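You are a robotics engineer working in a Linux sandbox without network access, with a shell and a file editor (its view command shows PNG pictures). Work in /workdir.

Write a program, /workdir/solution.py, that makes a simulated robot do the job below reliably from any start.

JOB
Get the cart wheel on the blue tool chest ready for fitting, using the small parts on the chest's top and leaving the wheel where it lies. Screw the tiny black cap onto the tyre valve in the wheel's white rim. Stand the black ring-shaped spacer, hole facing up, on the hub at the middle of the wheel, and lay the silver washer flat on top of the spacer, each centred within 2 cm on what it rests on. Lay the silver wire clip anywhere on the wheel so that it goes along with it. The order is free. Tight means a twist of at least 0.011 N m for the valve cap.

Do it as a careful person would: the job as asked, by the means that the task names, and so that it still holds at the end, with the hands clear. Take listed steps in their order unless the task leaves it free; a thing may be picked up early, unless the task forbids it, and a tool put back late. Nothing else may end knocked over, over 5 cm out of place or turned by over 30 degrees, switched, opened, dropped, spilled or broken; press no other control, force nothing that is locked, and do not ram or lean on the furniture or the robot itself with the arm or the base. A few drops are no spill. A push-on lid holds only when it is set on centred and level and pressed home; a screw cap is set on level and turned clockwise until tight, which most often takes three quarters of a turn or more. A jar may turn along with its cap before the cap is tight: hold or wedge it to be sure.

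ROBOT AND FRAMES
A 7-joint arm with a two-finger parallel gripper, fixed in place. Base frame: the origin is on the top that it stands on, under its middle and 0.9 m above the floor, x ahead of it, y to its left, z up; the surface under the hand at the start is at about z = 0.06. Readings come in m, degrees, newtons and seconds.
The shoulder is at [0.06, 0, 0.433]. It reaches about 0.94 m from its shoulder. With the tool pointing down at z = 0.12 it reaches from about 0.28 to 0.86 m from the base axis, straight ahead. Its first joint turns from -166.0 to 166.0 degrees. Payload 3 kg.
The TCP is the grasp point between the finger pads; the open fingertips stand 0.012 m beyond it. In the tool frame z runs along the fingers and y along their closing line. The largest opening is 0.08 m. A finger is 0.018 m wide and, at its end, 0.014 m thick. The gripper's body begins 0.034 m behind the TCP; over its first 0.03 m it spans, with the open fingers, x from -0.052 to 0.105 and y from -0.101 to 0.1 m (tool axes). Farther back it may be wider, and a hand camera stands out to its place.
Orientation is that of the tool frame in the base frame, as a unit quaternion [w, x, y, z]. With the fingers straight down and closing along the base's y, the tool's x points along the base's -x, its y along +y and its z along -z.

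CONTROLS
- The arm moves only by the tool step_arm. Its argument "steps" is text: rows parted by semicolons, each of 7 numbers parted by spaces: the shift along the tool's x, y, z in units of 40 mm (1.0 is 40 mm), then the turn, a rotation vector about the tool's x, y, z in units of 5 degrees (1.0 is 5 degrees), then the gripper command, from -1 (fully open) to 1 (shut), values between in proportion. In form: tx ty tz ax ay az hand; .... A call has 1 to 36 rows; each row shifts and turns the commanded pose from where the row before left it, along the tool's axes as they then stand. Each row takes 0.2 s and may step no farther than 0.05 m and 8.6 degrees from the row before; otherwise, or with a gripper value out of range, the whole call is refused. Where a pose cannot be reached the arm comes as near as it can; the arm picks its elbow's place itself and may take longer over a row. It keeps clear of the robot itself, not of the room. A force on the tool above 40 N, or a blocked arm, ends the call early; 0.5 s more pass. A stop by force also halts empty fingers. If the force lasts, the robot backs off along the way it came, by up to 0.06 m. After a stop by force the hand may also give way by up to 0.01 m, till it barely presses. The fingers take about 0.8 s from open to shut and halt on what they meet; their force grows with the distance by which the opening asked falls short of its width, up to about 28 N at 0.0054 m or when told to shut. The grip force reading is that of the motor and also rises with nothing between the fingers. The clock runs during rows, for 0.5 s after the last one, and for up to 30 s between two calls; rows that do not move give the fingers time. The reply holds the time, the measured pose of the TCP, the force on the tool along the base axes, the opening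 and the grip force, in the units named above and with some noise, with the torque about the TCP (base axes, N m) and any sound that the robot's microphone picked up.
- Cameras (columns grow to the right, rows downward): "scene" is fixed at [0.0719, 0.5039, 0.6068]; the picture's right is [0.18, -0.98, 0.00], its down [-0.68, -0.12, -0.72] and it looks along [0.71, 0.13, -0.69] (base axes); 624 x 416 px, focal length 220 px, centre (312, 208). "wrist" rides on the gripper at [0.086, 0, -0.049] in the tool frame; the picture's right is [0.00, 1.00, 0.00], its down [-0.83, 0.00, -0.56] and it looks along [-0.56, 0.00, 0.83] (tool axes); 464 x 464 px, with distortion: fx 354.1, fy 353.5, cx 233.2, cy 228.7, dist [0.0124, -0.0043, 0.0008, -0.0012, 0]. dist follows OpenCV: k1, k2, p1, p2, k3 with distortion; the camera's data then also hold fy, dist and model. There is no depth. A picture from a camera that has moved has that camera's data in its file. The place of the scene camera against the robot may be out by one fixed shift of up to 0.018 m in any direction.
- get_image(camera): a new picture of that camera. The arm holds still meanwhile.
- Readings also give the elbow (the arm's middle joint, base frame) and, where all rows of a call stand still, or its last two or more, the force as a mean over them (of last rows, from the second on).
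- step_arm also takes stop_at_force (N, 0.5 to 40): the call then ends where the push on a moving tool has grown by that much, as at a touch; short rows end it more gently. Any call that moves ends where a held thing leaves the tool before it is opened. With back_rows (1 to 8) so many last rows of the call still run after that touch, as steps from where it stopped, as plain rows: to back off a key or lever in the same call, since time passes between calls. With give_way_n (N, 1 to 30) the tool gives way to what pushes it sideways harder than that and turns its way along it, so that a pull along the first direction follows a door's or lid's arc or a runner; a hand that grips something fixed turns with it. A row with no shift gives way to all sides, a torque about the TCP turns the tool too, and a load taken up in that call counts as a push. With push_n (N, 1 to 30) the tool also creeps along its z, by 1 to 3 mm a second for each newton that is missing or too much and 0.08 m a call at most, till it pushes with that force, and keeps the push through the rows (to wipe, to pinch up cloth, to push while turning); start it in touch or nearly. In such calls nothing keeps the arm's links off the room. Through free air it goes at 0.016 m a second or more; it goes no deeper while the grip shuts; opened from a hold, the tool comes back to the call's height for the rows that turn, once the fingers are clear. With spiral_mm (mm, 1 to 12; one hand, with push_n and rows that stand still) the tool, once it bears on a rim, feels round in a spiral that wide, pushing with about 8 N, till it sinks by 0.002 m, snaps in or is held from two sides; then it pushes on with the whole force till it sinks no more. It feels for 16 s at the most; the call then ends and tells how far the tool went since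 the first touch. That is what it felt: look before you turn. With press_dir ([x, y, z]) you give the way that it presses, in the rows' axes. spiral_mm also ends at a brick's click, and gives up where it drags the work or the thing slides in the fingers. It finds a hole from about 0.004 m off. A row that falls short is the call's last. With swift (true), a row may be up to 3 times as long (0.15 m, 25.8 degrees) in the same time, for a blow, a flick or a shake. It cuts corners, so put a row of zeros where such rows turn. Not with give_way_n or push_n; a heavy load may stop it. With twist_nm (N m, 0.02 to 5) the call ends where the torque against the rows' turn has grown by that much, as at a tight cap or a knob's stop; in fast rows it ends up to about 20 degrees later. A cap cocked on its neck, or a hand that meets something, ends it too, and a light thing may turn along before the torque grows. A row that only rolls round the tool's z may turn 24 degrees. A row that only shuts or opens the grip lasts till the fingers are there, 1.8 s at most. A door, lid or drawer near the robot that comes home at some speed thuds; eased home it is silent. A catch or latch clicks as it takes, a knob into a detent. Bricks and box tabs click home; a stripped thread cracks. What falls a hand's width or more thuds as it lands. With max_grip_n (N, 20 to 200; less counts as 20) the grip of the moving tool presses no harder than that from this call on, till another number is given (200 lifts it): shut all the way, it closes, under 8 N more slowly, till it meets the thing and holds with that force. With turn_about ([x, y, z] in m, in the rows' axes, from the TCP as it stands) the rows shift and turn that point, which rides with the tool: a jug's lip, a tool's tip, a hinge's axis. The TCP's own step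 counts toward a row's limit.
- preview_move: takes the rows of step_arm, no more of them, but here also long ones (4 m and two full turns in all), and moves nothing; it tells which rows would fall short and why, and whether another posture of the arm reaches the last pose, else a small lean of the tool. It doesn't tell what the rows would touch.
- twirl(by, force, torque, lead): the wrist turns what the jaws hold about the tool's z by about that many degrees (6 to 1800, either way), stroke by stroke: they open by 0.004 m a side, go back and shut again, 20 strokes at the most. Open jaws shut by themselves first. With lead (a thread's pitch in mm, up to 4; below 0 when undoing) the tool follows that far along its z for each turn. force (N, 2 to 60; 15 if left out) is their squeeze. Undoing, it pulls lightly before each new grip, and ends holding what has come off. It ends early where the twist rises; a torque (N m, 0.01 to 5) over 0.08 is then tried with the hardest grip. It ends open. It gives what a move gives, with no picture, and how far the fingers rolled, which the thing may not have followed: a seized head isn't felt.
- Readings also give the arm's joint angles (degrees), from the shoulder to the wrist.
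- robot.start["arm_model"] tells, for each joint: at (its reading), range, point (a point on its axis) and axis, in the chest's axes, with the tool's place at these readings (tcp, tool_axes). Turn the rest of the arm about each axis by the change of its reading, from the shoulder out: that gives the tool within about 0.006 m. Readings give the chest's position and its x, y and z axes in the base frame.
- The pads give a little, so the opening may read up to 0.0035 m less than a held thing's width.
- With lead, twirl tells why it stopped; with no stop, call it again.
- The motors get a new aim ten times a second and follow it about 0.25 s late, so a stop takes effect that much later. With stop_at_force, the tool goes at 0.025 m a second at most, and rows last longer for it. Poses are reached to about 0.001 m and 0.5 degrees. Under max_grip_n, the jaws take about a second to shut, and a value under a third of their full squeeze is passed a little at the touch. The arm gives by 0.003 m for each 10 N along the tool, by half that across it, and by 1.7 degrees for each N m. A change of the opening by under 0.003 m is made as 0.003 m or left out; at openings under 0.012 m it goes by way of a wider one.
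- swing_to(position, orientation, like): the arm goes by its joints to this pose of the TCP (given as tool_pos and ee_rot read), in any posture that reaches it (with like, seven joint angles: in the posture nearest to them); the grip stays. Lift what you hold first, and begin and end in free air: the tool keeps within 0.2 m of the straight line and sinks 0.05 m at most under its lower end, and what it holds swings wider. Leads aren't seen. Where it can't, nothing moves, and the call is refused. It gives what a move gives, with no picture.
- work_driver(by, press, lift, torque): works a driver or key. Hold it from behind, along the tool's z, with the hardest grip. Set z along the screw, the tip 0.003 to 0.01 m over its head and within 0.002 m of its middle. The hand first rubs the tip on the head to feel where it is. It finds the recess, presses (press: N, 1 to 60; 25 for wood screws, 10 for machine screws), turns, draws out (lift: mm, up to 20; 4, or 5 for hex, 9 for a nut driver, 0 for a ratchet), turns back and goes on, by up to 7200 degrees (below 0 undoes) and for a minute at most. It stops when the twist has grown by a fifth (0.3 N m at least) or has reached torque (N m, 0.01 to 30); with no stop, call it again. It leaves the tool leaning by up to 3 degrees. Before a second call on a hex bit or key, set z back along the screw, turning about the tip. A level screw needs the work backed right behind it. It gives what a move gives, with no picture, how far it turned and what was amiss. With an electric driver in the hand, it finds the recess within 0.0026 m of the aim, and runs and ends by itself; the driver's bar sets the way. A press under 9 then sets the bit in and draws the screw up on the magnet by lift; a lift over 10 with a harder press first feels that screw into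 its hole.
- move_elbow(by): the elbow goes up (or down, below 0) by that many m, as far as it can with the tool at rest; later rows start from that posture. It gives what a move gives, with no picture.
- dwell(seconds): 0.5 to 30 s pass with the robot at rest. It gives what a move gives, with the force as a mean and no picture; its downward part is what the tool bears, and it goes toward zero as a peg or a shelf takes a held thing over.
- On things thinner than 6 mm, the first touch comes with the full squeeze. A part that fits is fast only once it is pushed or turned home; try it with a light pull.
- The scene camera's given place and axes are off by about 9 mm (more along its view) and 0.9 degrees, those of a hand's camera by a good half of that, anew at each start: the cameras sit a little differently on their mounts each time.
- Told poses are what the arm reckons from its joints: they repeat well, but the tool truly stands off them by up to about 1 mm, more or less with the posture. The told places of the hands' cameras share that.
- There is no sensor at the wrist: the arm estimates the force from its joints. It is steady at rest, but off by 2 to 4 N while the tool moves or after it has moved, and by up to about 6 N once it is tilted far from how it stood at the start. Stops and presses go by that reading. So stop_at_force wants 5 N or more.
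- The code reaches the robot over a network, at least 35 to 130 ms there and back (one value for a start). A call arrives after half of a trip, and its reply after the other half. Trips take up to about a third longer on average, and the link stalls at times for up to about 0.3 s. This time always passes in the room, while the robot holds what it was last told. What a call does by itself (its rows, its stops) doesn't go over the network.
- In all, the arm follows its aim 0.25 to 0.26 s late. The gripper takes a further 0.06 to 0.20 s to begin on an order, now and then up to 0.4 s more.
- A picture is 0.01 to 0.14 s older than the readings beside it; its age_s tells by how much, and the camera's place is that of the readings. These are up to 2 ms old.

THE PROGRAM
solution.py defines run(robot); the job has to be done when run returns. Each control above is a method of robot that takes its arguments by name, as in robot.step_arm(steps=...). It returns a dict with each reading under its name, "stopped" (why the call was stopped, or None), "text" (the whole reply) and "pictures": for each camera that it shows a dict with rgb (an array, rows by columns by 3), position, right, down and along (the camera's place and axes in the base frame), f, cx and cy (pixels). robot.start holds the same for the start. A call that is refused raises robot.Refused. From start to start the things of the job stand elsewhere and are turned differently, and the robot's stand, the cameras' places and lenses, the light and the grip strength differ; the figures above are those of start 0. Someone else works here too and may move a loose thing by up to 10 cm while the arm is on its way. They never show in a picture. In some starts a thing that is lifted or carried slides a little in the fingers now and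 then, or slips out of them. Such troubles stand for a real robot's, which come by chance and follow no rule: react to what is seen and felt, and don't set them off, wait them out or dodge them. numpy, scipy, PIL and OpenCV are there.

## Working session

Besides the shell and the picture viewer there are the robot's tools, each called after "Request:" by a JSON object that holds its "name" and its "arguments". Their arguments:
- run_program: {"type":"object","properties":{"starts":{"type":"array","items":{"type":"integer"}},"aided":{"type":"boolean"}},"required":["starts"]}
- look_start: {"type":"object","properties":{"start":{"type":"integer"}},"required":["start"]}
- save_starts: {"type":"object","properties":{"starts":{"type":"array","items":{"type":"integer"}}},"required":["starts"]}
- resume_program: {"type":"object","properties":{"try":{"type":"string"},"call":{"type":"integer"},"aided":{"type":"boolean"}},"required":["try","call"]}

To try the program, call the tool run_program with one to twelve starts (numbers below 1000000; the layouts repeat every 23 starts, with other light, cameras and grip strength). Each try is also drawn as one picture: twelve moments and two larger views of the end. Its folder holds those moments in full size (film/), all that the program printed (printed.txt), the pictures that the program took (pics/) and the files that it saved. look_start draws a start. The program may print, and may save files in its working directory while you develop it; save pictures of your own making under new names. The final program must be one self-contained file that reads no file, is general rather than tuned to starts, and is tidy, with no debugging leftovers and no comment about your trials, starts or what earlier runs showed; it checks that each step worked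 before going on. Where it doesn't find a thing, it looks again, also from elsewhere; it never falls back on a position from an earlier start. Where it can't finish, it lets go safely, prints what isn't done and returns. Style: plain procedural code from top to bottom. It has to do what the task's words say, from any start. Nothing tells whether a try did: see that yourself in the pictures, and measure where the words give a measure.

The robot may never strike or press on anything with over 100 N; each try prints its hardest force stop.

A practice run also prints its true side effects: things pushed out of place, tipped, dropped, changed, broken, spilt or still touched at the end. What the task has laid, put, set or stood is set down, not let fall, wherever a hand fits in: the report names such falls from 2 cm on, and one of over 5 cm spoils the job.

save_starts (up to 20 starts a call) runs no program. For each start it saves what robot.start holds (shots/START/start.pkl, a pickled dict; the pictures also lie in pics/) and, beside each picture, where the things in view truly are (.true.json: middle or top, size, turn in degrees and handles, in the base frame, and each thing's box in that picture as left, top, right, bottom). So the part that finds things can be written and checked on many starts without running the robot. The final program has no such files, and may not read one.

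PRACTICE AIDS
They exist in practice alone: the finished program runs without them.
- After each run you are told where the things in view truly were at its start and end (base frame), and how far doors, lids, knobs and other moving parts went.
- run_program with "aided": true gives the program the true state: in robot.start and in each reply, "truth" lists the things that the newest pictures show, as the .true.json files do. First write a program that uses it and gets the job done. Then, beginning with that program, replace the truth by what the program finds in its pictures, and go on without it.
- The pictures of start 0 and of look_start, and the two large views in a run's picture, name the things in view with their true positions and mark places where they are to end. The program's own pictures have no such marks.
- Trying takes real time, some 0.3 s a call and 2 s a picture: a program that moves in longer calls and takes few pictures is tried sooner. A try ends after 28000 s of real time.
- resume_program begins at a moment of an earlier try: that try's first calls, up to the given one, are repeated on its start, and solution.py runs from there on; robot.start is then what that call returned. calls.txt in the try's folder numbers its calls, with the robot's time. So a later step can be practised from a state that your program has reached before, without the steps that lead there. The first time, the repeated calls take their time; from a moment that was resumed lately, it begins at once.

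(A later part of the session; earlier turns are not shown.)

Request:
{"name": "run_program", "arguments": {"starts": [345,346,347,348,349,350,351,352,353,354,355,356]}}

```text
start 345: the program ran to its end; ended at 415 s after 152 calls; force stops 0; side effects: none; picture: runs/055_start345/film.png
truly, at the start (base frame, m): cart wheel middle [0.485, 0.277, 0.103], turned -176.0 degrees; wheel spacer middle [0.589, 0.564, 0.071], turned 98.0 degrees; axle washer middle [0.647, 0.538, 0.061], turned 131.0 degrees; axle clip middle [0.742, 0.441, 0.061], turned 135.0 degrees
truly, at the end (base frame, m): cart wheel middle [0.485, 0.277, 0.103], turned -176.0 degrees; wheel spacer middle [0.484, 0.277, 0.154], turned 98.0 degrees; axle washer middle [0.485, 0.277, 0.166], turned 131.0 degrees; axle clip middle [0.59, 0.339, 0.146], turned 32.0 degrees; valve cap middle [0.433, 0.273, 0.132], turned 135.0 degrees; top tool chest drawer middle [0.502, 0.488, -0.03], slid to 0.0 (shut 0.0, open 0.375); second tool chest drawer middle [0.502, 0.488, -0.126], slid to 0.0 (shut 0.0, open 0.375)
truly, parts that move: top tool chest drawer slides from 0 (shut) to 375 (open) mm: 0 at the start, 0 to 0 on the way, 0 at the end; second tool chest drawer slides from 0 (shut) to 375 (open) mm: 0 at the start, 0 to 0 on the way, 0 at the end; third tool chest drawer slides from 0 (shut) to 375 (open) mm: 0 at the start, 0 to 0 on the way, 0 at the end; fourth tool chest drawer slides from 0 (shut) to 375 (open) mm: 0 at the start, 0 to 0 on the way, 0 at the end

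start 346: the program ran to its end; ended at 597 s after 236 calls; force stops 0; side effects: none; picture: runs/055_start346/film.png
truly, at the start (base frame, m): cart wheel middle [0.486, -0.048, 0.103], turned -7.0 degrees; wheel spacer middle [0.842, 0.04, 0.071], turned 118.0 degrees; valve cap middle [0.71, 0.04, 0.066], turned 90.0 degrees
truly, at the end (base frame, m): cart wheel middle [0.486, -0.047, 0.103], turned -7.0 degrees; wheel spacer middle [0.486, -0.047, 0.154], turned 117.0 degrees; axle washer middle [0.488, -0.046, 0.166], turned -29.0 degrees; axle clip middle [0.585, -0.119, 0.146], turned -34.0 degrees; valve cap middle [0.538, -0.053, 0.132], turned 89.0 degrees; top tool chest drawer middle [0.6, -0.01, -0.03], slid to 0.0 (shut 0.0, open 0.375); second tool chest drawer middle [0.6, -0.01, -0.126], slid to 0.0 (shut 0.0, open 0.375)
truly, parts that move: top tool chest drawer slides from 0 (shut) to 375 (open) mm: 0 at the start, 0 to 0 on the way, 0 at the end; second tool chest drawer slides from 0 (shut) to 375 (open) mm: 0 at the start, 0 to 0 on the way, 0 at the end; third tool chest drawer slides from 0 (shut) to 375 (open) mm: 0 at the start, 0 to 0 on the way, 0 at the end; fourth tool chest drawer slides from 0 (shut) to 375 (open) mm: 0 at the start, 0 to 0 on the way, 0 at the end
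Setback with the washer: a move was stopped in row 13: the held thing left the tool.
Setback with the washer: it is not in the fingers.

start 347: the program ran to its end; ended at 478 s after 169 calls; force stops 0; side effects: none; picture: runs/055_start347/film.png
truly, at the start (base frame, m): cart wheel middle [0.438, 0.354, 0.103], turned 135.0 degrees; wheel spacer middle [0.523, 0.711, 0.071], turned 43.0 degrees; axle washer middle [0.677, 0.591, 0.061], turned 53.0 degrees; axle clip middle [0.671, 0.441, 0.061], turned 135.0 degrees
truly, at the end (base frame, m): cart wheel middle [0.438, 0.353, 0.103], turned 135.0 degrees; wheel spacer middle [0.438, 0.355, 0.154], turned 42.0 degrees; axle washer middle [0.438, 0.355, 0.166], turned 65.0 degrees; axle clip middle [0.553, 0.393, 0.146], turned 20.0 degrees; valve cap middle [0.401, 0.39, 0.132], turned 119.0 degrees; top tool chest drawer middle [0.432, 0.488, -0.03], slid to 0.0 (shut 0.0, open 0.375); second tool chest drawer middle [0.432, 0.488, -0.126], slid to 0.0 (shut 0.0, open 0.375)
truly, parts that move: top tool chest drawer slides from 0 (shut) to 375 (open) mm: 0 at the start, 0 to 0 on the way, 0 at the end; second tool chest drawer slides from 0 (shut) to 375 (open) mm: 0 at the start, 0 to 0 on the way, 0 at the end; third tool chest drawer slides from 0 (shut) to 375 (open) mm: 0 at the start, 0 to 0 on the way, 0 at the end; fourth tool chest drawer slides from 0 (shut) to 375 (open) mm: 0 at the start, 0 to 0 on the way, 0 at the end

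start 348: the program ran to its end; ended at 453 s after 150 calls; force stops 0; side effects: none; picture: runs/055_start348/film.png
truly, at the start (base frame, m): cart wheel middle [0.422, 0.308, 0.103], turned 108.0 degrees; wheel spacer middle [0.62, 0.558, 0.071], turned 144.0 degrees; axle washer middle [0.69, 0.41, 0.061], turned 146.0 degrees; axle clip middle [0.671, 0.441, 0.061], turned 135.0 degrees
truly, at the end (base frame, m): cart wheel middle [0.422, 0.307, 0.103], turned 108.0 degrees; wheel spacer middle [0.422, 0.307, 0.154], turned 144.0 degrees; axle washer middle [0.423, 0.306, 0.166], turned 146.0 degrees; axle clip middle [0.532, 0.361, 0.146], turned 28.0 degrees; valve cap middle [0.406, 0.357, 0.132], turned 132.0 degrees; top tool chest drawer middle [0.432, 0.488, -0.03], slid to 0.0 (shut 0.0, open 0.375)
truly, parts that move: top tool chest drawer slides from 0 (shut) to 375 (open) mm: 0 at the start, 0 to 0 on the way, 0 at the end

start 349: the program ran to its end; ended at 422 s after 154 calls; force stops 0; side effects: none; picture: runs/055_start349/film.png
truly, at the start (base frame, m): cart wheel middle [0.455, 0.207, 0.103], turned 70.0 degrees; wheel spacer middle [0.765, 0.256, 0.071], turned -48.0 degrees; axle washer middle [0.799, 0.146, 0.061], turned -7.0 degrees; axle clip middle [0.736, 0.037, 0.061], turned 90.0 degrees
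truly, at the end (base frame, m): cart wheel middle [0.455, 0.207, 0.103], turned 70.0 degrees; wheel spacer middle [0.455, 0.207, 0.154], turned -48.0 degrees; axle washer middle [0.456, 0.208, 0.166], turned -10.0 degrees; axle clip middle [0.556, 0.139, 0.146], turned -31.0 degrees; valve cap middle [0.473, 0.256, 0.132], turned 83.0 degrees; top tool chest drawer middle [0.6, 0.24, -0.03], slid to 0.0 (shut 0.0, open 0.375); second tool chest drawer middle [0.6, 0.24, -0.126], slid to 0.0 (shut 0.0, open 0.375)
truly, parts that move: top tool chest drawer slides from 0 (shut) to 375 (open) mm: 0 at the start, 0 to 0 on the way, 0 at the end; second tool chest drawer slides from 0 (shut) to 375 (open) mm: 0 at the start, 0 to 0 on the way, 0 at the end; third tool chest drawer slides from 0 (shut) to 375 (open) mm: 0 at the start, 0 to 0 on the way, 0 at the end; fourth tool chest drawer slides from 0 (shut) to 375 (open) mm: 0 at the start, 0 to 0 on the way, 0 at the end

start 350: the program ran to its end; ended at 430 s after 167 calls; force stops 0; side effects: none; picture: runs/055_start350/film.png
truly, at the start (base frame, m): cart wheel middle [0.436, 0.327, 0.103], turned 140.0 degrees; wheel spacer middle [0.542, 0.548, 0.071], turned -33.0 degrees; axle washer middle [0.651, 0.561, 0.061], turned 41.0 degrees
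truly, at the end (base frame, m): cart wheel middle [0.436, 0.327, 0.103], turned 140.0 degrees; wheel spacer middle [0.436, 0.328, 0.154], turned -49.0 degrees; axle washer middle [0.436, 0.329, 0.166], turned 22.0 degrees; axle clip middle [0.552, 0.366, 0.146], turned 20.0 degrees; valve cap middle [0.396, 0.361, 0.132], turned 135.0 degrees; top tool chest drawer middle [0.502, 0.488, -0.03], slid to 0.0 (shut 0.0, open 0.375); second tool chest drawer middle [0.502, 0.488, -0.126], slid to 0.0 (shut 0.0, open 0.375)
truly, parts that move: top tool chest drawer slides from 0 (shut) to 375 (open) mm: 0 at the start, 0 to 0 on the way, 0 at the end; second tool chest drawer slides from 0 (shut) to 375 (open) mm: 0 at the start, 0 to 0 on the way, 0 at the end; third tool chest drawer slides from 0 (shut) to 375 (open) mm: 0 at the start, 0 to 0 on the way, 0 at the end; fourth tool chest drawer slides from 0 (shut) to 375 (open) mm: 0 at the start, 0 to 0 on the way, 0 at the end

start 351: the program ran to its end; ended at 465 s after 155 calls; force stops 0; side effects: none; picture: runs/055_start351/film.png
truly, at the start (base frame, m): cart wheel middle [0.405, 0.313, 0.103], turned -24.0 degrees; wheel spacer middle [0.568, 0.562, 0.071], turned -101.0 degrees; axle washer middle [0.628, 0.478, 0.061], turned 15.0 degrees; axle clip middle [0.707, 0.405, 0.061], turned 135.0 degrees
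truly, at the end (base frame, m): cart wheel middle [0.405, 0.313, 0.103], turned -24.0 degrees; wheel spacer middle [0.406, 0.312, 0.154], turned -101.0 degrees; axle washer middle [0.408, 0.312, 0.166], turned 17.0 degrees; axle clip middle [0.523, 0.346, 0.146], turned 16.0 degrees; valve cap middle [0.453, 0.292, 0.132], turned 134.0 degrees; top tool chest drawer middle [0.467, 0.452, -0.03], slid to 0.0 (shut 0.0, open 0.375); second tool chest drawer middle [0.467, 0.452, -0.126], slid to 0.0 (shut 0.0, open 0.375)
truly, parts that move: top tool chest drawer slides from 0 (shut) to 375 (open) mm: 0 at the start, 0 to 0 on the way, 0 at the end; second tool chest drawer slides from 0 (shut) to 375 (open) mm: 0 at the start, 0 to 0 on the way, 0 at the end; third tool chest drawer slides from 0 (shut) to 375 (open) mm: 0 at the start, 0 to 0 on the way, 0 at the end; fourth tool chest drawer slides from 0 (shut) to 375 (open) mm: 0 at the start, 0 to 0 on the way, 0 at the end

start 352: the program ran to its end; ended at 439 s after 171 calls; force stops 0; side effects: none; picture: runs/055_start352/film.png
truly, at the start (base frame, m): cart wheel middle [0.513, 0.288, 0.103], turned 47.0 degrees; wheel spacer middle [0.537, 0.55, 0.071], turned -46.0 degrees; axle washer middle [0.671, 0.576, 0.061], turned 37.0 degrees; top tool chest drawer middle [0.467, 0.452, -0.03], slid to 0.0 (shut 0.0, open 0.375)
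truly, at the end (base frame, m): cart wheel middle [0.513, 0.288, 0.103], turned 47.0 degrees; wheel spacer middle [0.513, 0.288, 0.154], turned -46.0 degrees; axle washer middle [0.514, 0.288, 0.166], turned 36.0 degrees; axle clip middle [0.62, 0.347, 0.146], turned 31.0 degrees; valve cap middle [0.548, 0.327, 0.132], turned 149.0 degrees; top tool chest drawer middle [0.467, 0.452, -0.03], slid to 0.0 (shut 0.0, open 0.375); second tool chest drawer middle [0.467, 0.452, -0.126], slid to 0.0 (shut 0.0, open 0.375)
truly, parts that move: top tool chest drawer slides from 0 (shut) to 375 (open) mm: 0 at the start, 0 to 0 on the way, 0 at the end; second tool chest drawer slides from 0 (shut) to 375 (open) mm: 0 at the start, 0 to 0 on the way, 0 at the end; third tool chest drawer slides from 0 (shut) to 375 (open) mm: 0 at the start, 0 to 0 on the way, 0 at the end; fourth tool chest drawer slides from 0 (shut) to 375 (open) mm: 0 at the start, 0 to 0 on the way, 0 at the end

start 353: the program ran to its end; ended at 535 s after 190 calls; force stops 0; side effects: none; picture: runs/055_start353/film.png
truly, at the start (base frame, m): cart wheel middle [0.452, 0.213, 0.103], turned 32.0 degrees; wheel spacer middle [0.611, 0.516, 0.071], turned -64.0 degrees; axle washer middle [0.672, 0.436, 0.061], turned 68.0 degrees; axle clip middle [0.707, 0.405, 0.061], turned 135.0 degrees; valve cap middle [0.509, 0.566, 0.066], turned 135.0 degrees; top tool chest drawer middle [0.467, 0.452, -0.03], slid to 0.0 (shut 0.0, open 0.375)
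truly, at the end (base frame, m): cart wheel middle [0.452, 0.212, 0.103], turned 31.0 degrees; wheel spacer middle [0.452, 0.213, 0.154], turned -65.0 degrees; axle washer middle [0.453, 0.214, 0.166], turned 68.0 degrees; axle clip middle [0.551, 0.284, 0.146], turned 37.0 degrees; valve cap middle [0.496, 0.24, 0.132], turned 136.0 degrees; top tool chest drawer middle [0.467, 0.452, -0.03], slid to 0.0 (shut 0.0, open 0.375)
truly, parts that move: top tool chest drawer slides from 0 (shut) to 375 (open) mm: 0 at the start, 0 to 0 on the way, 0 at the end
Setback with the washer: it is not in the fingers.

start 354: the program ran to its end; ended at 607 s after 235 calls; force stops 0; side effects: none; picture: runs/055_start354/film.png
truly, at the start (base frame, m): cart wheel middle [0.45, 0.26, 0.103], turned -88.0 degrees; wheel spacer middle [0.514, 0.612, 0.071], turned 166.0 degrees; axle washer middle [0.588, 0.507, 0.061], turned -27.0 degrees; axle clip middle [0.707, 0.405, 0.061], turned 135.0 degrees
truly, at the end (base frame, m): cart wheel middle [0.449, 0.259, 0.103], turned -88.0 degrees; wheel spacer middle [0.449, 0.26, 0.154], turned 166.0 degrees; axle washer middle [0.45, 0.26, 0.166], turned -26.0 degrees; axle clip middle [0.558, 0.316, 0.146], turned 29.0 degrees; valve cap middle [0.451, 0.207, 0.132], turned 134.0 degrees; top tool chest drawer middle [0.467, 0.452, -0.03], slid to 0.0 (shut 0.0, open 0.375); second tool chest drawer middle [0.467, 0.452, -0.126], slid to 0.0 (shut 0.0, open 0.375)
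truly, parts that move: top tool chest drawer slides from 0 (shut) to 375 (open) mm: 0 at the start, 0 to 0 on the way, 0 at the end; second tool chest drawer slides from 0 (shut) to 375 (open) mm: 0 at the start, 0 to 0 on the way, 0 at the end; third tool chest drawer slides from 0 (shut) to 375 (open) mm: 0 at the start, 0 to 0 on the way, 0 at the end; fourth tool chest drawer slides from 0 (shut) to 375 (open) mm: 0 at the start, 0 to 0 on the way, 0 at the end
Setback with the washer: a move was stopped in row 7: the held thing left the tool.

start 355: the program ran to its end; ended at 418 s after 152 calls; force stops 0; side effects: none; picture: runs/055_start355/film.png
truly, at the start (base frame, m): cart wheel middle [0.519, -0.082, 0.103], turned -2.0 degrees; wheel spacer middle [0.839, 0.033, 0.071], turned 166.0 degrees; axle washer middle [0.808, -0.081, 0.061], turned -24.0 degrees; axle clip middle [0.736, -0.213, 0.061], turned 90.0 degrees
truly, at the end (base frame, m): cart wheel middle [0.519, -0.082, 0.103], turned -2.0 degrees; wheel spacer middle [0.518, -0.082, 0.154], turned 165.0 degrees; axle washer middle [0.52, -0.082, 0.166], turned -28.0 degrees; axle clip middle [0.621, -0.148, 0.146], turned -31.0 degrees; valve cap middle [0.571, -0.084, 0.132], turned 70.0 degrees; top tool chest drawer middle [0.6, -0.01, -0.03], slid to 0.0 (shut 0.0, open 0.375); second tool chest drawer middle [0.6, -0.01, -0.126], slid to 0.0 (shut 0.0, open 0.375)
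truly, parts that move: top tool chest drawer slides from 0 (shut) to 375 (open) mm: 0 at the start, 0 to 0 on the way, 0 at the end; second tool chest drawer slides from 0 (shut) to 375 (open) mm: 0 at the start, 0 to 0 on the way, 0 at the end; third tool chest drawer slides from 0 (shut) to 375 (open) mm: 0 at the start, 0 to 0 on the way, 0 at the end; fourth tool chest drawer slides from 0 (shut) to 375 (open) mm: 0 at the start, 0 to 0 on the way, 0 at the end

start 356: the program ran to its end; ended at 432 s after 151 calls; force stops 0; side effects: none; picture: runs/055_start356/film.png
truly, at the start (base frame, m): cart wheel middle [0.402, 0.286, 0.103], turned 63.0 degrees; wheel spacer middle [0.627, 0.549, 0.071], turned 159.0 degrees; axle washer middle [0.666, 0.512, 0.061], turned 42.0 degrees; axle clip middle [0.707, 0.405, 0.061], turned 135.0 degrees
truly, at the end (base frame, m): cart wheel middle [0.401, 0.286, 0.103], turned 63.0 degrees; wheel spacer middle [0.401, 0.285, 0.154], turned 157.0 degrees; axle washer middle [0.401, 0.285, 0.166], turned 43.0 degrees; axle clip middle [0.517, 0.327, 0.146], turned 21.0 degrees; valve cap middle [0.425, 0.332, 0.132], turned 107.0 degrees; top tool chest drawer middle [0.467, 0.452, -0.03], slid to 0.0 (shut 0.0, open 0.375); second tool chest drawer middle [0.467, 0.452, -0.126], slid to 0.0 (shut 0.0, open 0.375)
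truly, parts that move: top tool chest drawer slides from 0 (shut) to 375 (open) mm: 0 at the start, 0 to 0 on the way, 0 at the end; second tool chest drawer slides from 0 (shut) to 375 (open) mm: 0 at the start, 0 to 0 on the way, 0 at the end; third tool chest drawer slides from 0 (shut) to 375 (open) mm: 0 at the start, 0 to 0 on the way, 0 at the end; fourth tool chest drawer slides from 0 (shut) to 375 (open) mm: 0 at the start, 0 to 0 on the way, 0 at the end
```

```bash
cd /workdir; md5sum solution.py final_v4.py; cat runs/055_start346/printed.txt; ls runs/055_start346 runs/055_start346/film | head -40; grep -c twirl runs/055_start3*/calls.txt
```

```text
cf40cbed6d06b29a725f776151f34382  solution.py
cf40cbed6d06b29a725f776151f34382  final_v4.py
Setback with the washer: a move was stopped in row 13: the held thing left the tool.
Setback with the washer: it is not in the fingers.
runs/055_start346:
calls.txt
film
film.png
pics
printed.txt
solution.py

runs/055_start346/film:
00_0s.png
01_20s.png
02_42s.png
03_70s.png
04_92s.png
05_206s.png
06_248s.png
07_293s.png
08_348s.png
09_437s.png
10_515s.png
11_597s.png
runs/055_start345/calls.txt:4
runs/055_start346/calls.txt:4
runs/055_start347/calls.txt:4
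runs/055_start348/calls.txt:4
runs/055_start349/calls.txt:4
runs/055_start350/calls.txt:4
runs/055_start351/calls.txt:5
runs/055_start352/calls.txt:5
runs/055_start353/calls.txt:4
runs/055_start354/calls.txt:4
runs/055_start355/calls.txt:4
runs/055_start356/calls.txt:4
```

View /workdir/runs/055_start346/film.png

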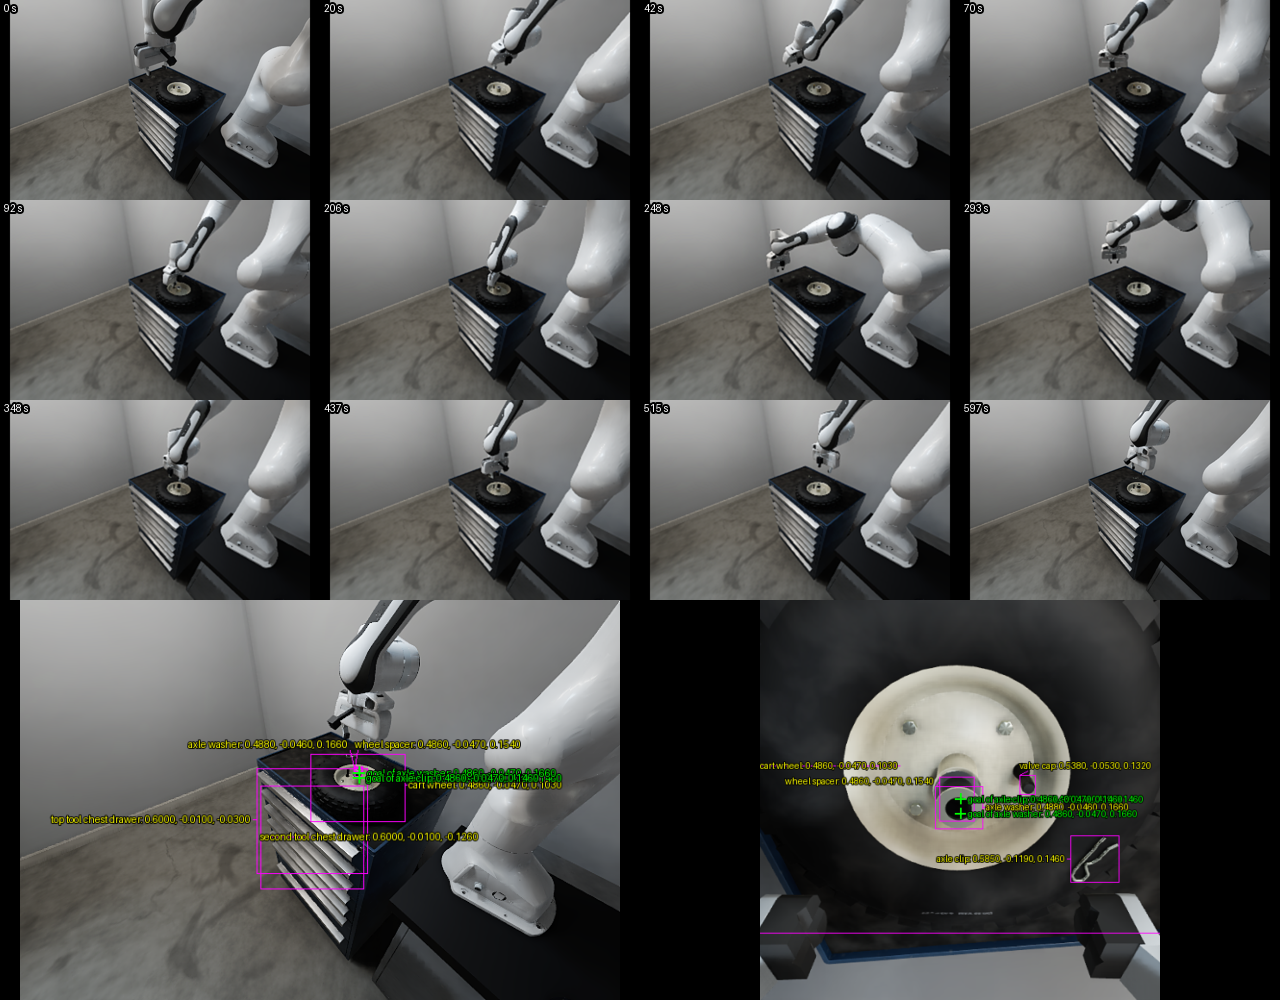

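Request:
{"name": "run_program", "arguments": {"starts": [357,358,359,360,361,362,363,364,365,366,367]}}

```text
start 357: the program ran to its end; ended at 407 s after 149 calls; force stops 0; side effects: none; picture: runs/056_start357/film.png
truly, at the start (base frame, m): cart wheel middle [0.438, 0.354, 0.103], turned 135.0 degrees; wheel spacer middle [0.639, 0.596, 0.071], turned -168.0 degrees; axle washer middle [0.681, 0.523, 0.061], turned 23.0 degrees; axle clip middle [0.671, 0.441, 0.061], turned 135.0 degrees; top tool chest drawer middle [0.432, 0.488, -0.03], slid to 0.0 (shut 0.0, open 0.375)
truly, at the end (base frame, m): cart wheel middle [0.438, 0.353, 0.103], turned 135.0 degrees; wheel spacer middle [0.438, 0.354, 0.154], turned -168.0 degrees; axle washer middle [0.438, 0.353, 0.166], turned 17.0 degrees; axle clip middle [0.554, 0.393, 0.146], turned 20.0 degrees; valve cap middle [0.401, 0.39, 0.132], turned 135.0 degrees; top tool chest drawer middle [0.432, 0.488, -0.03], slid to 0.0 (shut 0.0, open 0.375); second tool chest drawer middle [0.432, 0.488, -0.126], slid to 0.0 (shut 0.0, open 0.375)
truly, parts that move: top tool chest drawer slides from 0 (shut) to 375 (open) mm: 0 at the start, 0 to 0 on the way, 0 at the end; second tool chest drawer slides from 0 (shut) to 375 (open) mm: 0 at the start, 0 to 0 on the way, 0 at the end; third tool chest drawer slides from 0 (shut) to 375 (open) mm: 0 at the start, 0 to 0 on the way, 0 at the end; fourth tool chest drawer slides from 0 (shut) to 375 (open) mm: 0 at the start, 0 to 0 on the way, 0 at the end

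start 358: the program ran to its end; ended at 481 s after 186 calls; force stops 0; side effects: none; picture: runs/056_start358/film.png
truly, at the start (base frame, m): cart wheel middle [0.451, -0.155, 0.103], turned -14.0 degrees; wheel spacer middle [0.723, -0.031, 0.071], turned 98.0 degrees; valve cap middle [0.71, 0.04, 0.066], turned 90.0 degrees; top tool chest drawer middle [0.6, -0.01, -0.03], slid to 0.0 (shut 0.0, open 0.375)
truly, at the end (base frame, m): cart wheel middle [0.451, -0.155, 0.103], turned -14.0 degrees; wheel spacer middle [0.451, -0.155, 0.154], turned 99.0 degrees; axle washer middle [0.453, -0.157, 0.166], turned -124.0 degrees; axle clip middle [0.569, -0.184, 0.146], turned -12.0 degrees; valve cap middle [0.501, -0.167, 0.132], turned 90.0 degrees; top tool chest drawer middle [0.6, -0.01, -0.03], slid to 0.0 (shut 0.0, open 0.375); second tool chest drawer middle [0.6, -0.01, -0.126], slid to 0.0 (shut 0.0, open 0.375)
truly, parts that move: top tool chest drawer slides from 0 (shut) to 375 (open) mm: 0 at the start, 0 to 0 on the way, 0 at the end; second tool chest drawer slides from 0 (shut) to 375 (open) mm: 0 at the start, 0 to 0 on the way, 0 at the end; third tool chest drawer slides from 0 (shut) to 375 (open) mm: 0 at the start, 0 to 0 on the way, 0 at the end; fourth tool chest drawer slides from 0 (shut) to 375 (open) mm: 0 at the start, 0 to 0 on the way, 0 at the end
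Setback with the washer: it is not in the fingers.

start 359: the program ran to its end; ended at 423 s after 154 calls; force stops 0; side effects: none; picture: runs/056_start359/film.png
truly, at the start (base frame, m): cart wheel middle [0.279, -0.398, 0.103], turned 18.0 degrees; wheel spacer middle [0.616, -0.527, 0.071], turned -14.0 degrees; axle washer middle [0.472, -0.574, 0.061], turned 43.0 degrees; axle clip middle [0.44, -0.672, 0.061], turned 45.0 degrees
truly, at the end (base frame, m): cart wheel middle [0.279, -0.398, 0.103], turned 19.0 degrees; wheel spacer middle [0.278, -0.397, 0.154], turned -14.0 degrees; axle washer middle [0.278, -0.398, 0.166], turned 43.0 degrees; axle clip middle [0.338, -0.505, 0.146], turned -60.0 degrees; valve cap middle [0.329, -0.381, 0.132], turned 43.0 degrees; top tool chest drawer middle [0.488, -0.432, -0.03], slid to 0.0 (shut 0.0, open 0.375)
truly, parts that move: top tool chest drawer slides from 0 (shut) to 375 (open) mm: 0 at the start, 0 to 0 on the way, 0 at the end

start 360: the program ran to its end; ended at 451 s after 151 calls; force stops 0; side effects: none; picture: runs/056_start360/film.png
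truly, at the start (base frame, m): cart wheel middle [0.439, -0.176, 0.103], turned 85.0 degrees; wheel spacer middle [0.732, -0.076, 0.071], turned -90.0 degrees; axle washer middle [0.778, -0.234, 0.061], turned -177.0 degrees; axle clip middle [0.736, -0.213, 0.061], turned 90.0 degrees
truly, at the end (base frame, m): cart wheel middle [0.439, -0.176, 0.103], turned 85.0 degrees; wheel spacer middle [0.438, -0.177, 0.154], turned -90.0 degrees; axle washer middle [0.438, -0.177, 0.166], turned -174.0 degrees; axle clip middle [0.559, -0.196, 0.146], turned -7.0 degrees; valve cap middle [0.443, -0.124, 0.132], turned 90.0 degrees; top tool chest drawer middle [0.6, -0.01, -0.03], slid to 0.0 (shut 0.0, open 0.375)
truly, parts that move: top tool chest drawer slides from 0 (shut) to 375 (open) mm: 0 at the start, 0 to 0 on the way, 0 at the end; second tool chest drawer slides from 0 (shut) to 375 (open) mm: 0 at the start, 0 to 0 on the way, 0 at the end; third tool chest drawer slides from 0 (shut) to 375 (open) mm: 0 at the start, 0 to 0 on the way, 0 at the end; fourth tool chest drawer slides from 0 (shut) to 375 (open) mm: 0 at the start, 0 to 0 on the way, 0 at the end

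start 361: the program ran to its end; ended at 428 s after 149 calls; force stops 0; side effects: none; picture: runs/056_start361/film.png
truly, at the start (base frame, m): cart wheel middle [0.415, 0.302, 0.103], turned 13.0 degrees; wheel spacer middle [0.552, 0.631, 0.071], turned 172.0 degrees; axle washer middle [0.645, 0.453, 0.061], turned 101.0 degrees; axle clip middle [0.707, 0.405, 0.061], turned 135.0 degrees
truly, at the end (base frame, m): cart wheel middle [0.415, 0.302, 0.103], turned 13.0 degrees; wheel spacer middle [0.415, 0.302, 0.154], turned 171.0 degrees; axle washer middle [0.414, 0.302, 0.166], turned 106.0 degrees; axle clip middle [0.532, 0.339, 0.146], turned 19.0 degrees; valve cap middle [0.466, 0.314, 0.132], turned 135.0 degrees; top tool chest drawer middle [0.467, 0.452, -0.03], slid to 0.0 (shut 0.0, open 0.375); second tool chest drawer middle [0.467, 0.452, -0.126], slid to 0.0 (shut 0.0, open 0.375)
truly, parts that move: top tool chest drawer slides from 0 (shut) to 375 (open) mm: 0 at the start, 0 to 0 on the way, 0 at the end; second tool chest drawer slides from 0 (shut) to 375 (open) mm: 0 at the start, 0 to 0 on the way, 0 at the end; third tool chest drawer slides from 0 (shut) to 375 (open) mm: 0 at the start, 0 to 0 on the way, 0 at the end; fourth tool chest drawer slides from 0 (shut) to 375 (open) mm: 0 at the start, 0 to 0 on the way, 0 at the end

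start 362: the program ran to its end; ended at 429 s after 150 calls; force stops 0; side effects: none; picture: runs/056_start362/film.png
truly, at the start (base frame, m): cart wheel middle [0.448, -0.127, 0.103], turned -37.0 degrees; wheel spacer middle [0.714, -0.042, 0.071], turned 33.0 degrees; axle washer middle [0.726, -0.154, 0.061], turned 65.0 degrees; axle clip middle [0.736, -0.213, 0.061], turned 90.0 degrees
truly, at the end (base frame, m): cart wheel middle [0.448, -0.127, 0.103], turned -37.0 degrees; wheel spacer middle [0.448, -0.126, 0.154], turned 33.0 degrees; axle washer middle [0.449, -0.126, 0.166], turned 56.0 degrees; axle clip middle [0.564, -0.164, 0.146], turned -17.0 degrees; valve cap middle [0.489, -0.158, 0.132], turned 89.0 degrees; top tool chest drawer middle [0.6, -0.01, -0.03], slid to 0.0 (shut 0.0, open 0.375); second tool chest drawer middle [0.6, -0.01, -0.126], slid to 0.0 (shut 0.0, open 0.375)
truly, parts that move: top tool chest drawer slides from 0 (shut) to 375 (open) mm: 0 at the start, 0 to 0 on the way, 0 at the end; second tool chest drawer slides from 0 (shut) to 375 (open) mm: 0 at the start, 0 to 0 on the way, 0 at the end; third tool chest drawer slides from 0 (shut) to 375 (open) mm: 0 at the start, 0 to 0 on the way, 0 at the end; fourth tool chest drawer slides from 0 (shut) to 375 (open) mm: 0 at the start, 0 to 0 on the way, 0 at the end

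start 363: the program ran to its end; ended at 434 s after 150 calls; force stops 0; side effects: none; picture: runs/056_start363/film.png
truly, at the start (base frame, m): cart wheel middle [0.447, -0.016, 0.103], turned 96.0 degrees; wheel spacer middle [0.782, 0.003, 0.071], turned -145.0 degrees; axle washer middle [0.708, -0.029, 0.061], turned -44.0 degrees; axle clip middle [0.736, -0.163, 0.061], turned 90.0 degrees; valve cap middle [0.71, 0.09, 0.066], turned 90.0 degrees; top tool chest drawer middle [0.6, 0.04, -0.03], slid to 0.0 (shut 0.0, open 0.375)
truly, at the end (base frame, m): cart wheel middle [0.447, -0.016, 0.103], turned 96.0 degrees; wheel spacer middle [0.446, -0.016, 0.154], turned -145.0 degrees; axle washer middle [0.447, -0.016, 0.166], turned -44.0 degrees; axle clip middle [0.554, -0.075, 0.146], turned -27.0 degrees; valve cap middle [0.441, 0.036, 0.132], turned 90.0 degrees; top tool chest drawer middle [0.6, 0.04, -0.03], slid to 0.0 (shut 0.0, open 0.375); second tool chest drawer middle [0.6, 0.04, -0.126], slid to 0.0 (shut 0.0, open 0.375)
truly, parts that move: top tool chest drawer slides from 0 (shut) to 375 (open) mm: 0 at the start, 0 to 0 on the way, 0 at the end; second tool chest drawer slides from 0 (shut) to 375 (open) mm: 0 at the start, 0 to 0 on the way, 0 at the end; third tool chest drawer slides from 0 (shut) to 375 (open) mm: 0 at the start, 0 to 0 on the way, 0 at the end; fourth tool chest drawer slides from 0 (shut) to 375 (open) mm: 0 at the start, 0 to 0 on the way, 0 at the end

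start 364: the program ran to its end; ended at 458 s after 151 calls; force stops 0; side effects: none; picture: runs/056_start364/film.png
truly, at the start (base frame, m): cart wheel middle [0.453, 0.257, 0.103], turned -170.0 degrees; wheel spacer middle [0.581, 0.518, 0.071], turned 100.0 degrees; axle washer middle [0.676, 0.529, 0.061], turned 59.0 degrees; axle clip middle [0.707, 0.405, 0.061], turned 135.0 degrees
truly, at the end (base frame, m): cart wheel middle [0.452, 0.257, 0.103], turned -170.0 degrees; wheel spacer middle [0.453, 0.257, 0.154], turned 101.0 degrees; axle washer middle [0.453, 0.259, 0.166], turned 65.0 degrees; axle clip middle [0.56, 0.314, 0.146], turned 30.0 degrees; valve cap middle [0.401, 0.248, 0.132], turned 114.0 degrees; top tool chest drawer middle [0.467, 0.452, -0.03], slid to 0.0 (shut 0.0, open 0.375); second tool chest drawer middle [0.467, 0.452, -0.126], slid to 0.0 (shut 0.0, open 0.375)
truly, parts that move: top tool chest drawer slides from 0 (shut) to 375 (open) mm: 0 at the start, 0 to 0 on the way, 0 at the end; second tool chest drawer slides from 0 (shut) to 375 (open) mm: 0 at the start, 0 to 0 on the way, 0 at the end; third tool chest drawer slides from 0 (shut) to 375 (open) mm: 0 at the start, 0 to 0 on the way, 0 at the end; fourth tool chest drawer slides from 0 (shut) to 375 (open) mm: 0 at the start, 0 to 0 on the way, 0 at the end

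start 365: the program ran to its end; ended at 556 s after 212 calls; force stops 0; side effects: none; picture: runs/056_start365/film.png
truly, at the start (base frame, m): cart wheel middle [0.24, -0.425, 0.103], turned -126.0 degrees; wheel spacer middle [0.513, -0.597, 0.071], turned 157.0 degrees; axle washer middle [0.421, -0.565, 0.061], turned 125.0 degrees; axle clip middle [0.37, -0.671, 0.061], turned 45.0 degrees
truly, at the end (base frame, m): cart wheel middle [0.239, -0.425, 0.103], turned -126.0 degrees; wheel spacer middle [0.24, -0.425, 0.154], turned 155.0 degrees; axle washer middle [0.242, -0.426, 0.166], turned 125.0 degrees; axle clip middle [0.292, -0.536, 0.146], turned -62.0 degrees; valve cap middle [0.209, -0.467, 0.132], turned -13.0 degrees
truly, parts that move: top tool chest drawer slides from 0 (shut) to 375 (open) mm: 0 at the start, 0 to 0 on the way, 0 at the end
Setback with the spacer: a move was stopped in row 5: the held thing left the tool.
Setback with the spacer: a move was stopped in row 5: the held thing left the tool.

start 366: the program ran to its end; ended at 457 s after 177 calls; force stops 0; side effects: none; picture: runs/056_start366/film.png
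truly, at the start (base frame, m): cart wheel middle [0.494, -0.139, 0.103], turned -100.0 degrees; wheel spacer middle [0.856, -0.069, 0.071], turned 77.0 degrees; axle washer middle [0.719, -0.12, 0.061], turned 86.0 degrees; valve cap middle [0.71, 0.04, 0.066], turned 90.0 degrees; top tool chest drawer middle [0.6, -0.01, -0.03], slid to 0.0 (shut 0.0, open 0.375); second tool chest drawer middle [0.6, -0.01, -0.126], slid to 0.0 (shut 0.0, open 0.375)
truly, at the end (base frame, m): cart wheel middle [0.493, -0.139, 0.103], turned -100.0 degrees; wheel spacer middle [0.494, -0.139, 0.154], turned 76.0 degrees; axle washer middle [0.495, -0.139, 0.166], turned 86.0 degrees; axle clip middle [0.609, -0.179, 0.146], turned -17.0 degrees; valve cap middle [0.484, -0.19, 0.132], turned 75.0 degrees; top tool chest drawer middle [0.6, -0.01, -0.03], slid to 0.0 (shut 0.0, open 0.375); second tool chest drawer middle [0.6, -0.01, -0.126], slid to 0.0 (shut 0.0, open 0.375)
truly, parts that move: top tool chest drawer slides from 0 (shut) to 375 (open) mm: 0 at the start, 0 to 0 on the way, 0 at the end; second tool chest drawer slides from 0 (shut) to 375 (open) mm: 0 at the start, 0 to 0 on the way, 0 at the end; third tool chest drawer slides from 0 (shut) to 375 (open) mm: 0 at the start, 0 to 0 on the way, 0 at the end; fourth tool chest drawer slides from 0 (shut) to 375 (open) mm: 0 at the start, 0 to 0 on the way, 0 at the end
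Setback with the spacer: it is not in the fingers.

start 367: the program ran to its end; ended at 502 s after 184 calls; force stops 0; side effects: none; picture: runs/056_start367/film.png
truly, at the start (base frame, m): cart wheel middle [0.474, 0.318, 0.103], turned 135.0 degrees; wheel spacer middle [0.697, 0.569, 0.071], turned -68.0 degrees; axle washer middle [0.684, 0.51, 0.061], turned 88.0 degrees
truly, at the end (base frame, m): cart wheel middle [0.474, 0.318, 0.103], turned 135.0 degrees; wheel spacer middle [0.474, 0.319, 0.154], turned -84.0 degrees; axle washer middle [0.474, 0.321, 0.166], turned 108.0 degrees; axle clip middle [0.589, 0.358, 0.146], turned 20.0 degrees; valve cap middle [0.437, 0.355, 0.132], turned 135.0 degrees; top tool chest drawer middle [0.467, 0.452, -0.03], slid to 0.0 (shut 0.0, open 0.375); second tool chest drawer middle [0.467, 0.452, -0.126], slid to 0.0 (shut 0.0, open 0.375)
truly, parts that move: top tool chest drawer slides from 0 (shut) to 375 (open) mm: 0 at the start, 0 to 0 on the way, 0 at the end; second tool chest drawer slides from 0 (shut) to 375 (open) mm: 0 at the start, 0 to 0 on the way, 0 at the end; third tool chest drawer slides from 0 (shut) to 375 (open) mm: 0 at the start, 0 to 0 on the way, 0 at the end; fourth tool chest drawer slides from 0 (shut) to 375 (open) mm: 0 at the start, 0 to 0 on the way, 0 at the end
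Setback with the washer: a move was stopped in row 3: the held thing left the tool.
```

```bash
cd /workdir; md5sum solution.py final_v4.py runs/056_start367/solution.py; grep -l Setback runs/05[56]_*/printed.txt | wc -l; grep -l 'left the tool' runs/05[56]_*/printed.txt | wc -l; grep -l 'Not done' runs/05[56]_*/printed.txt | wc -l
```

```text
cf40cbed6d06b29a725f776151f34382  solution.py
cf40cbed6d06b29a725f776151f34382  final_v4.py
cf40cbed6d06b29a725f776151f34382  runs/056_start367/solution.py
7
4
0
```

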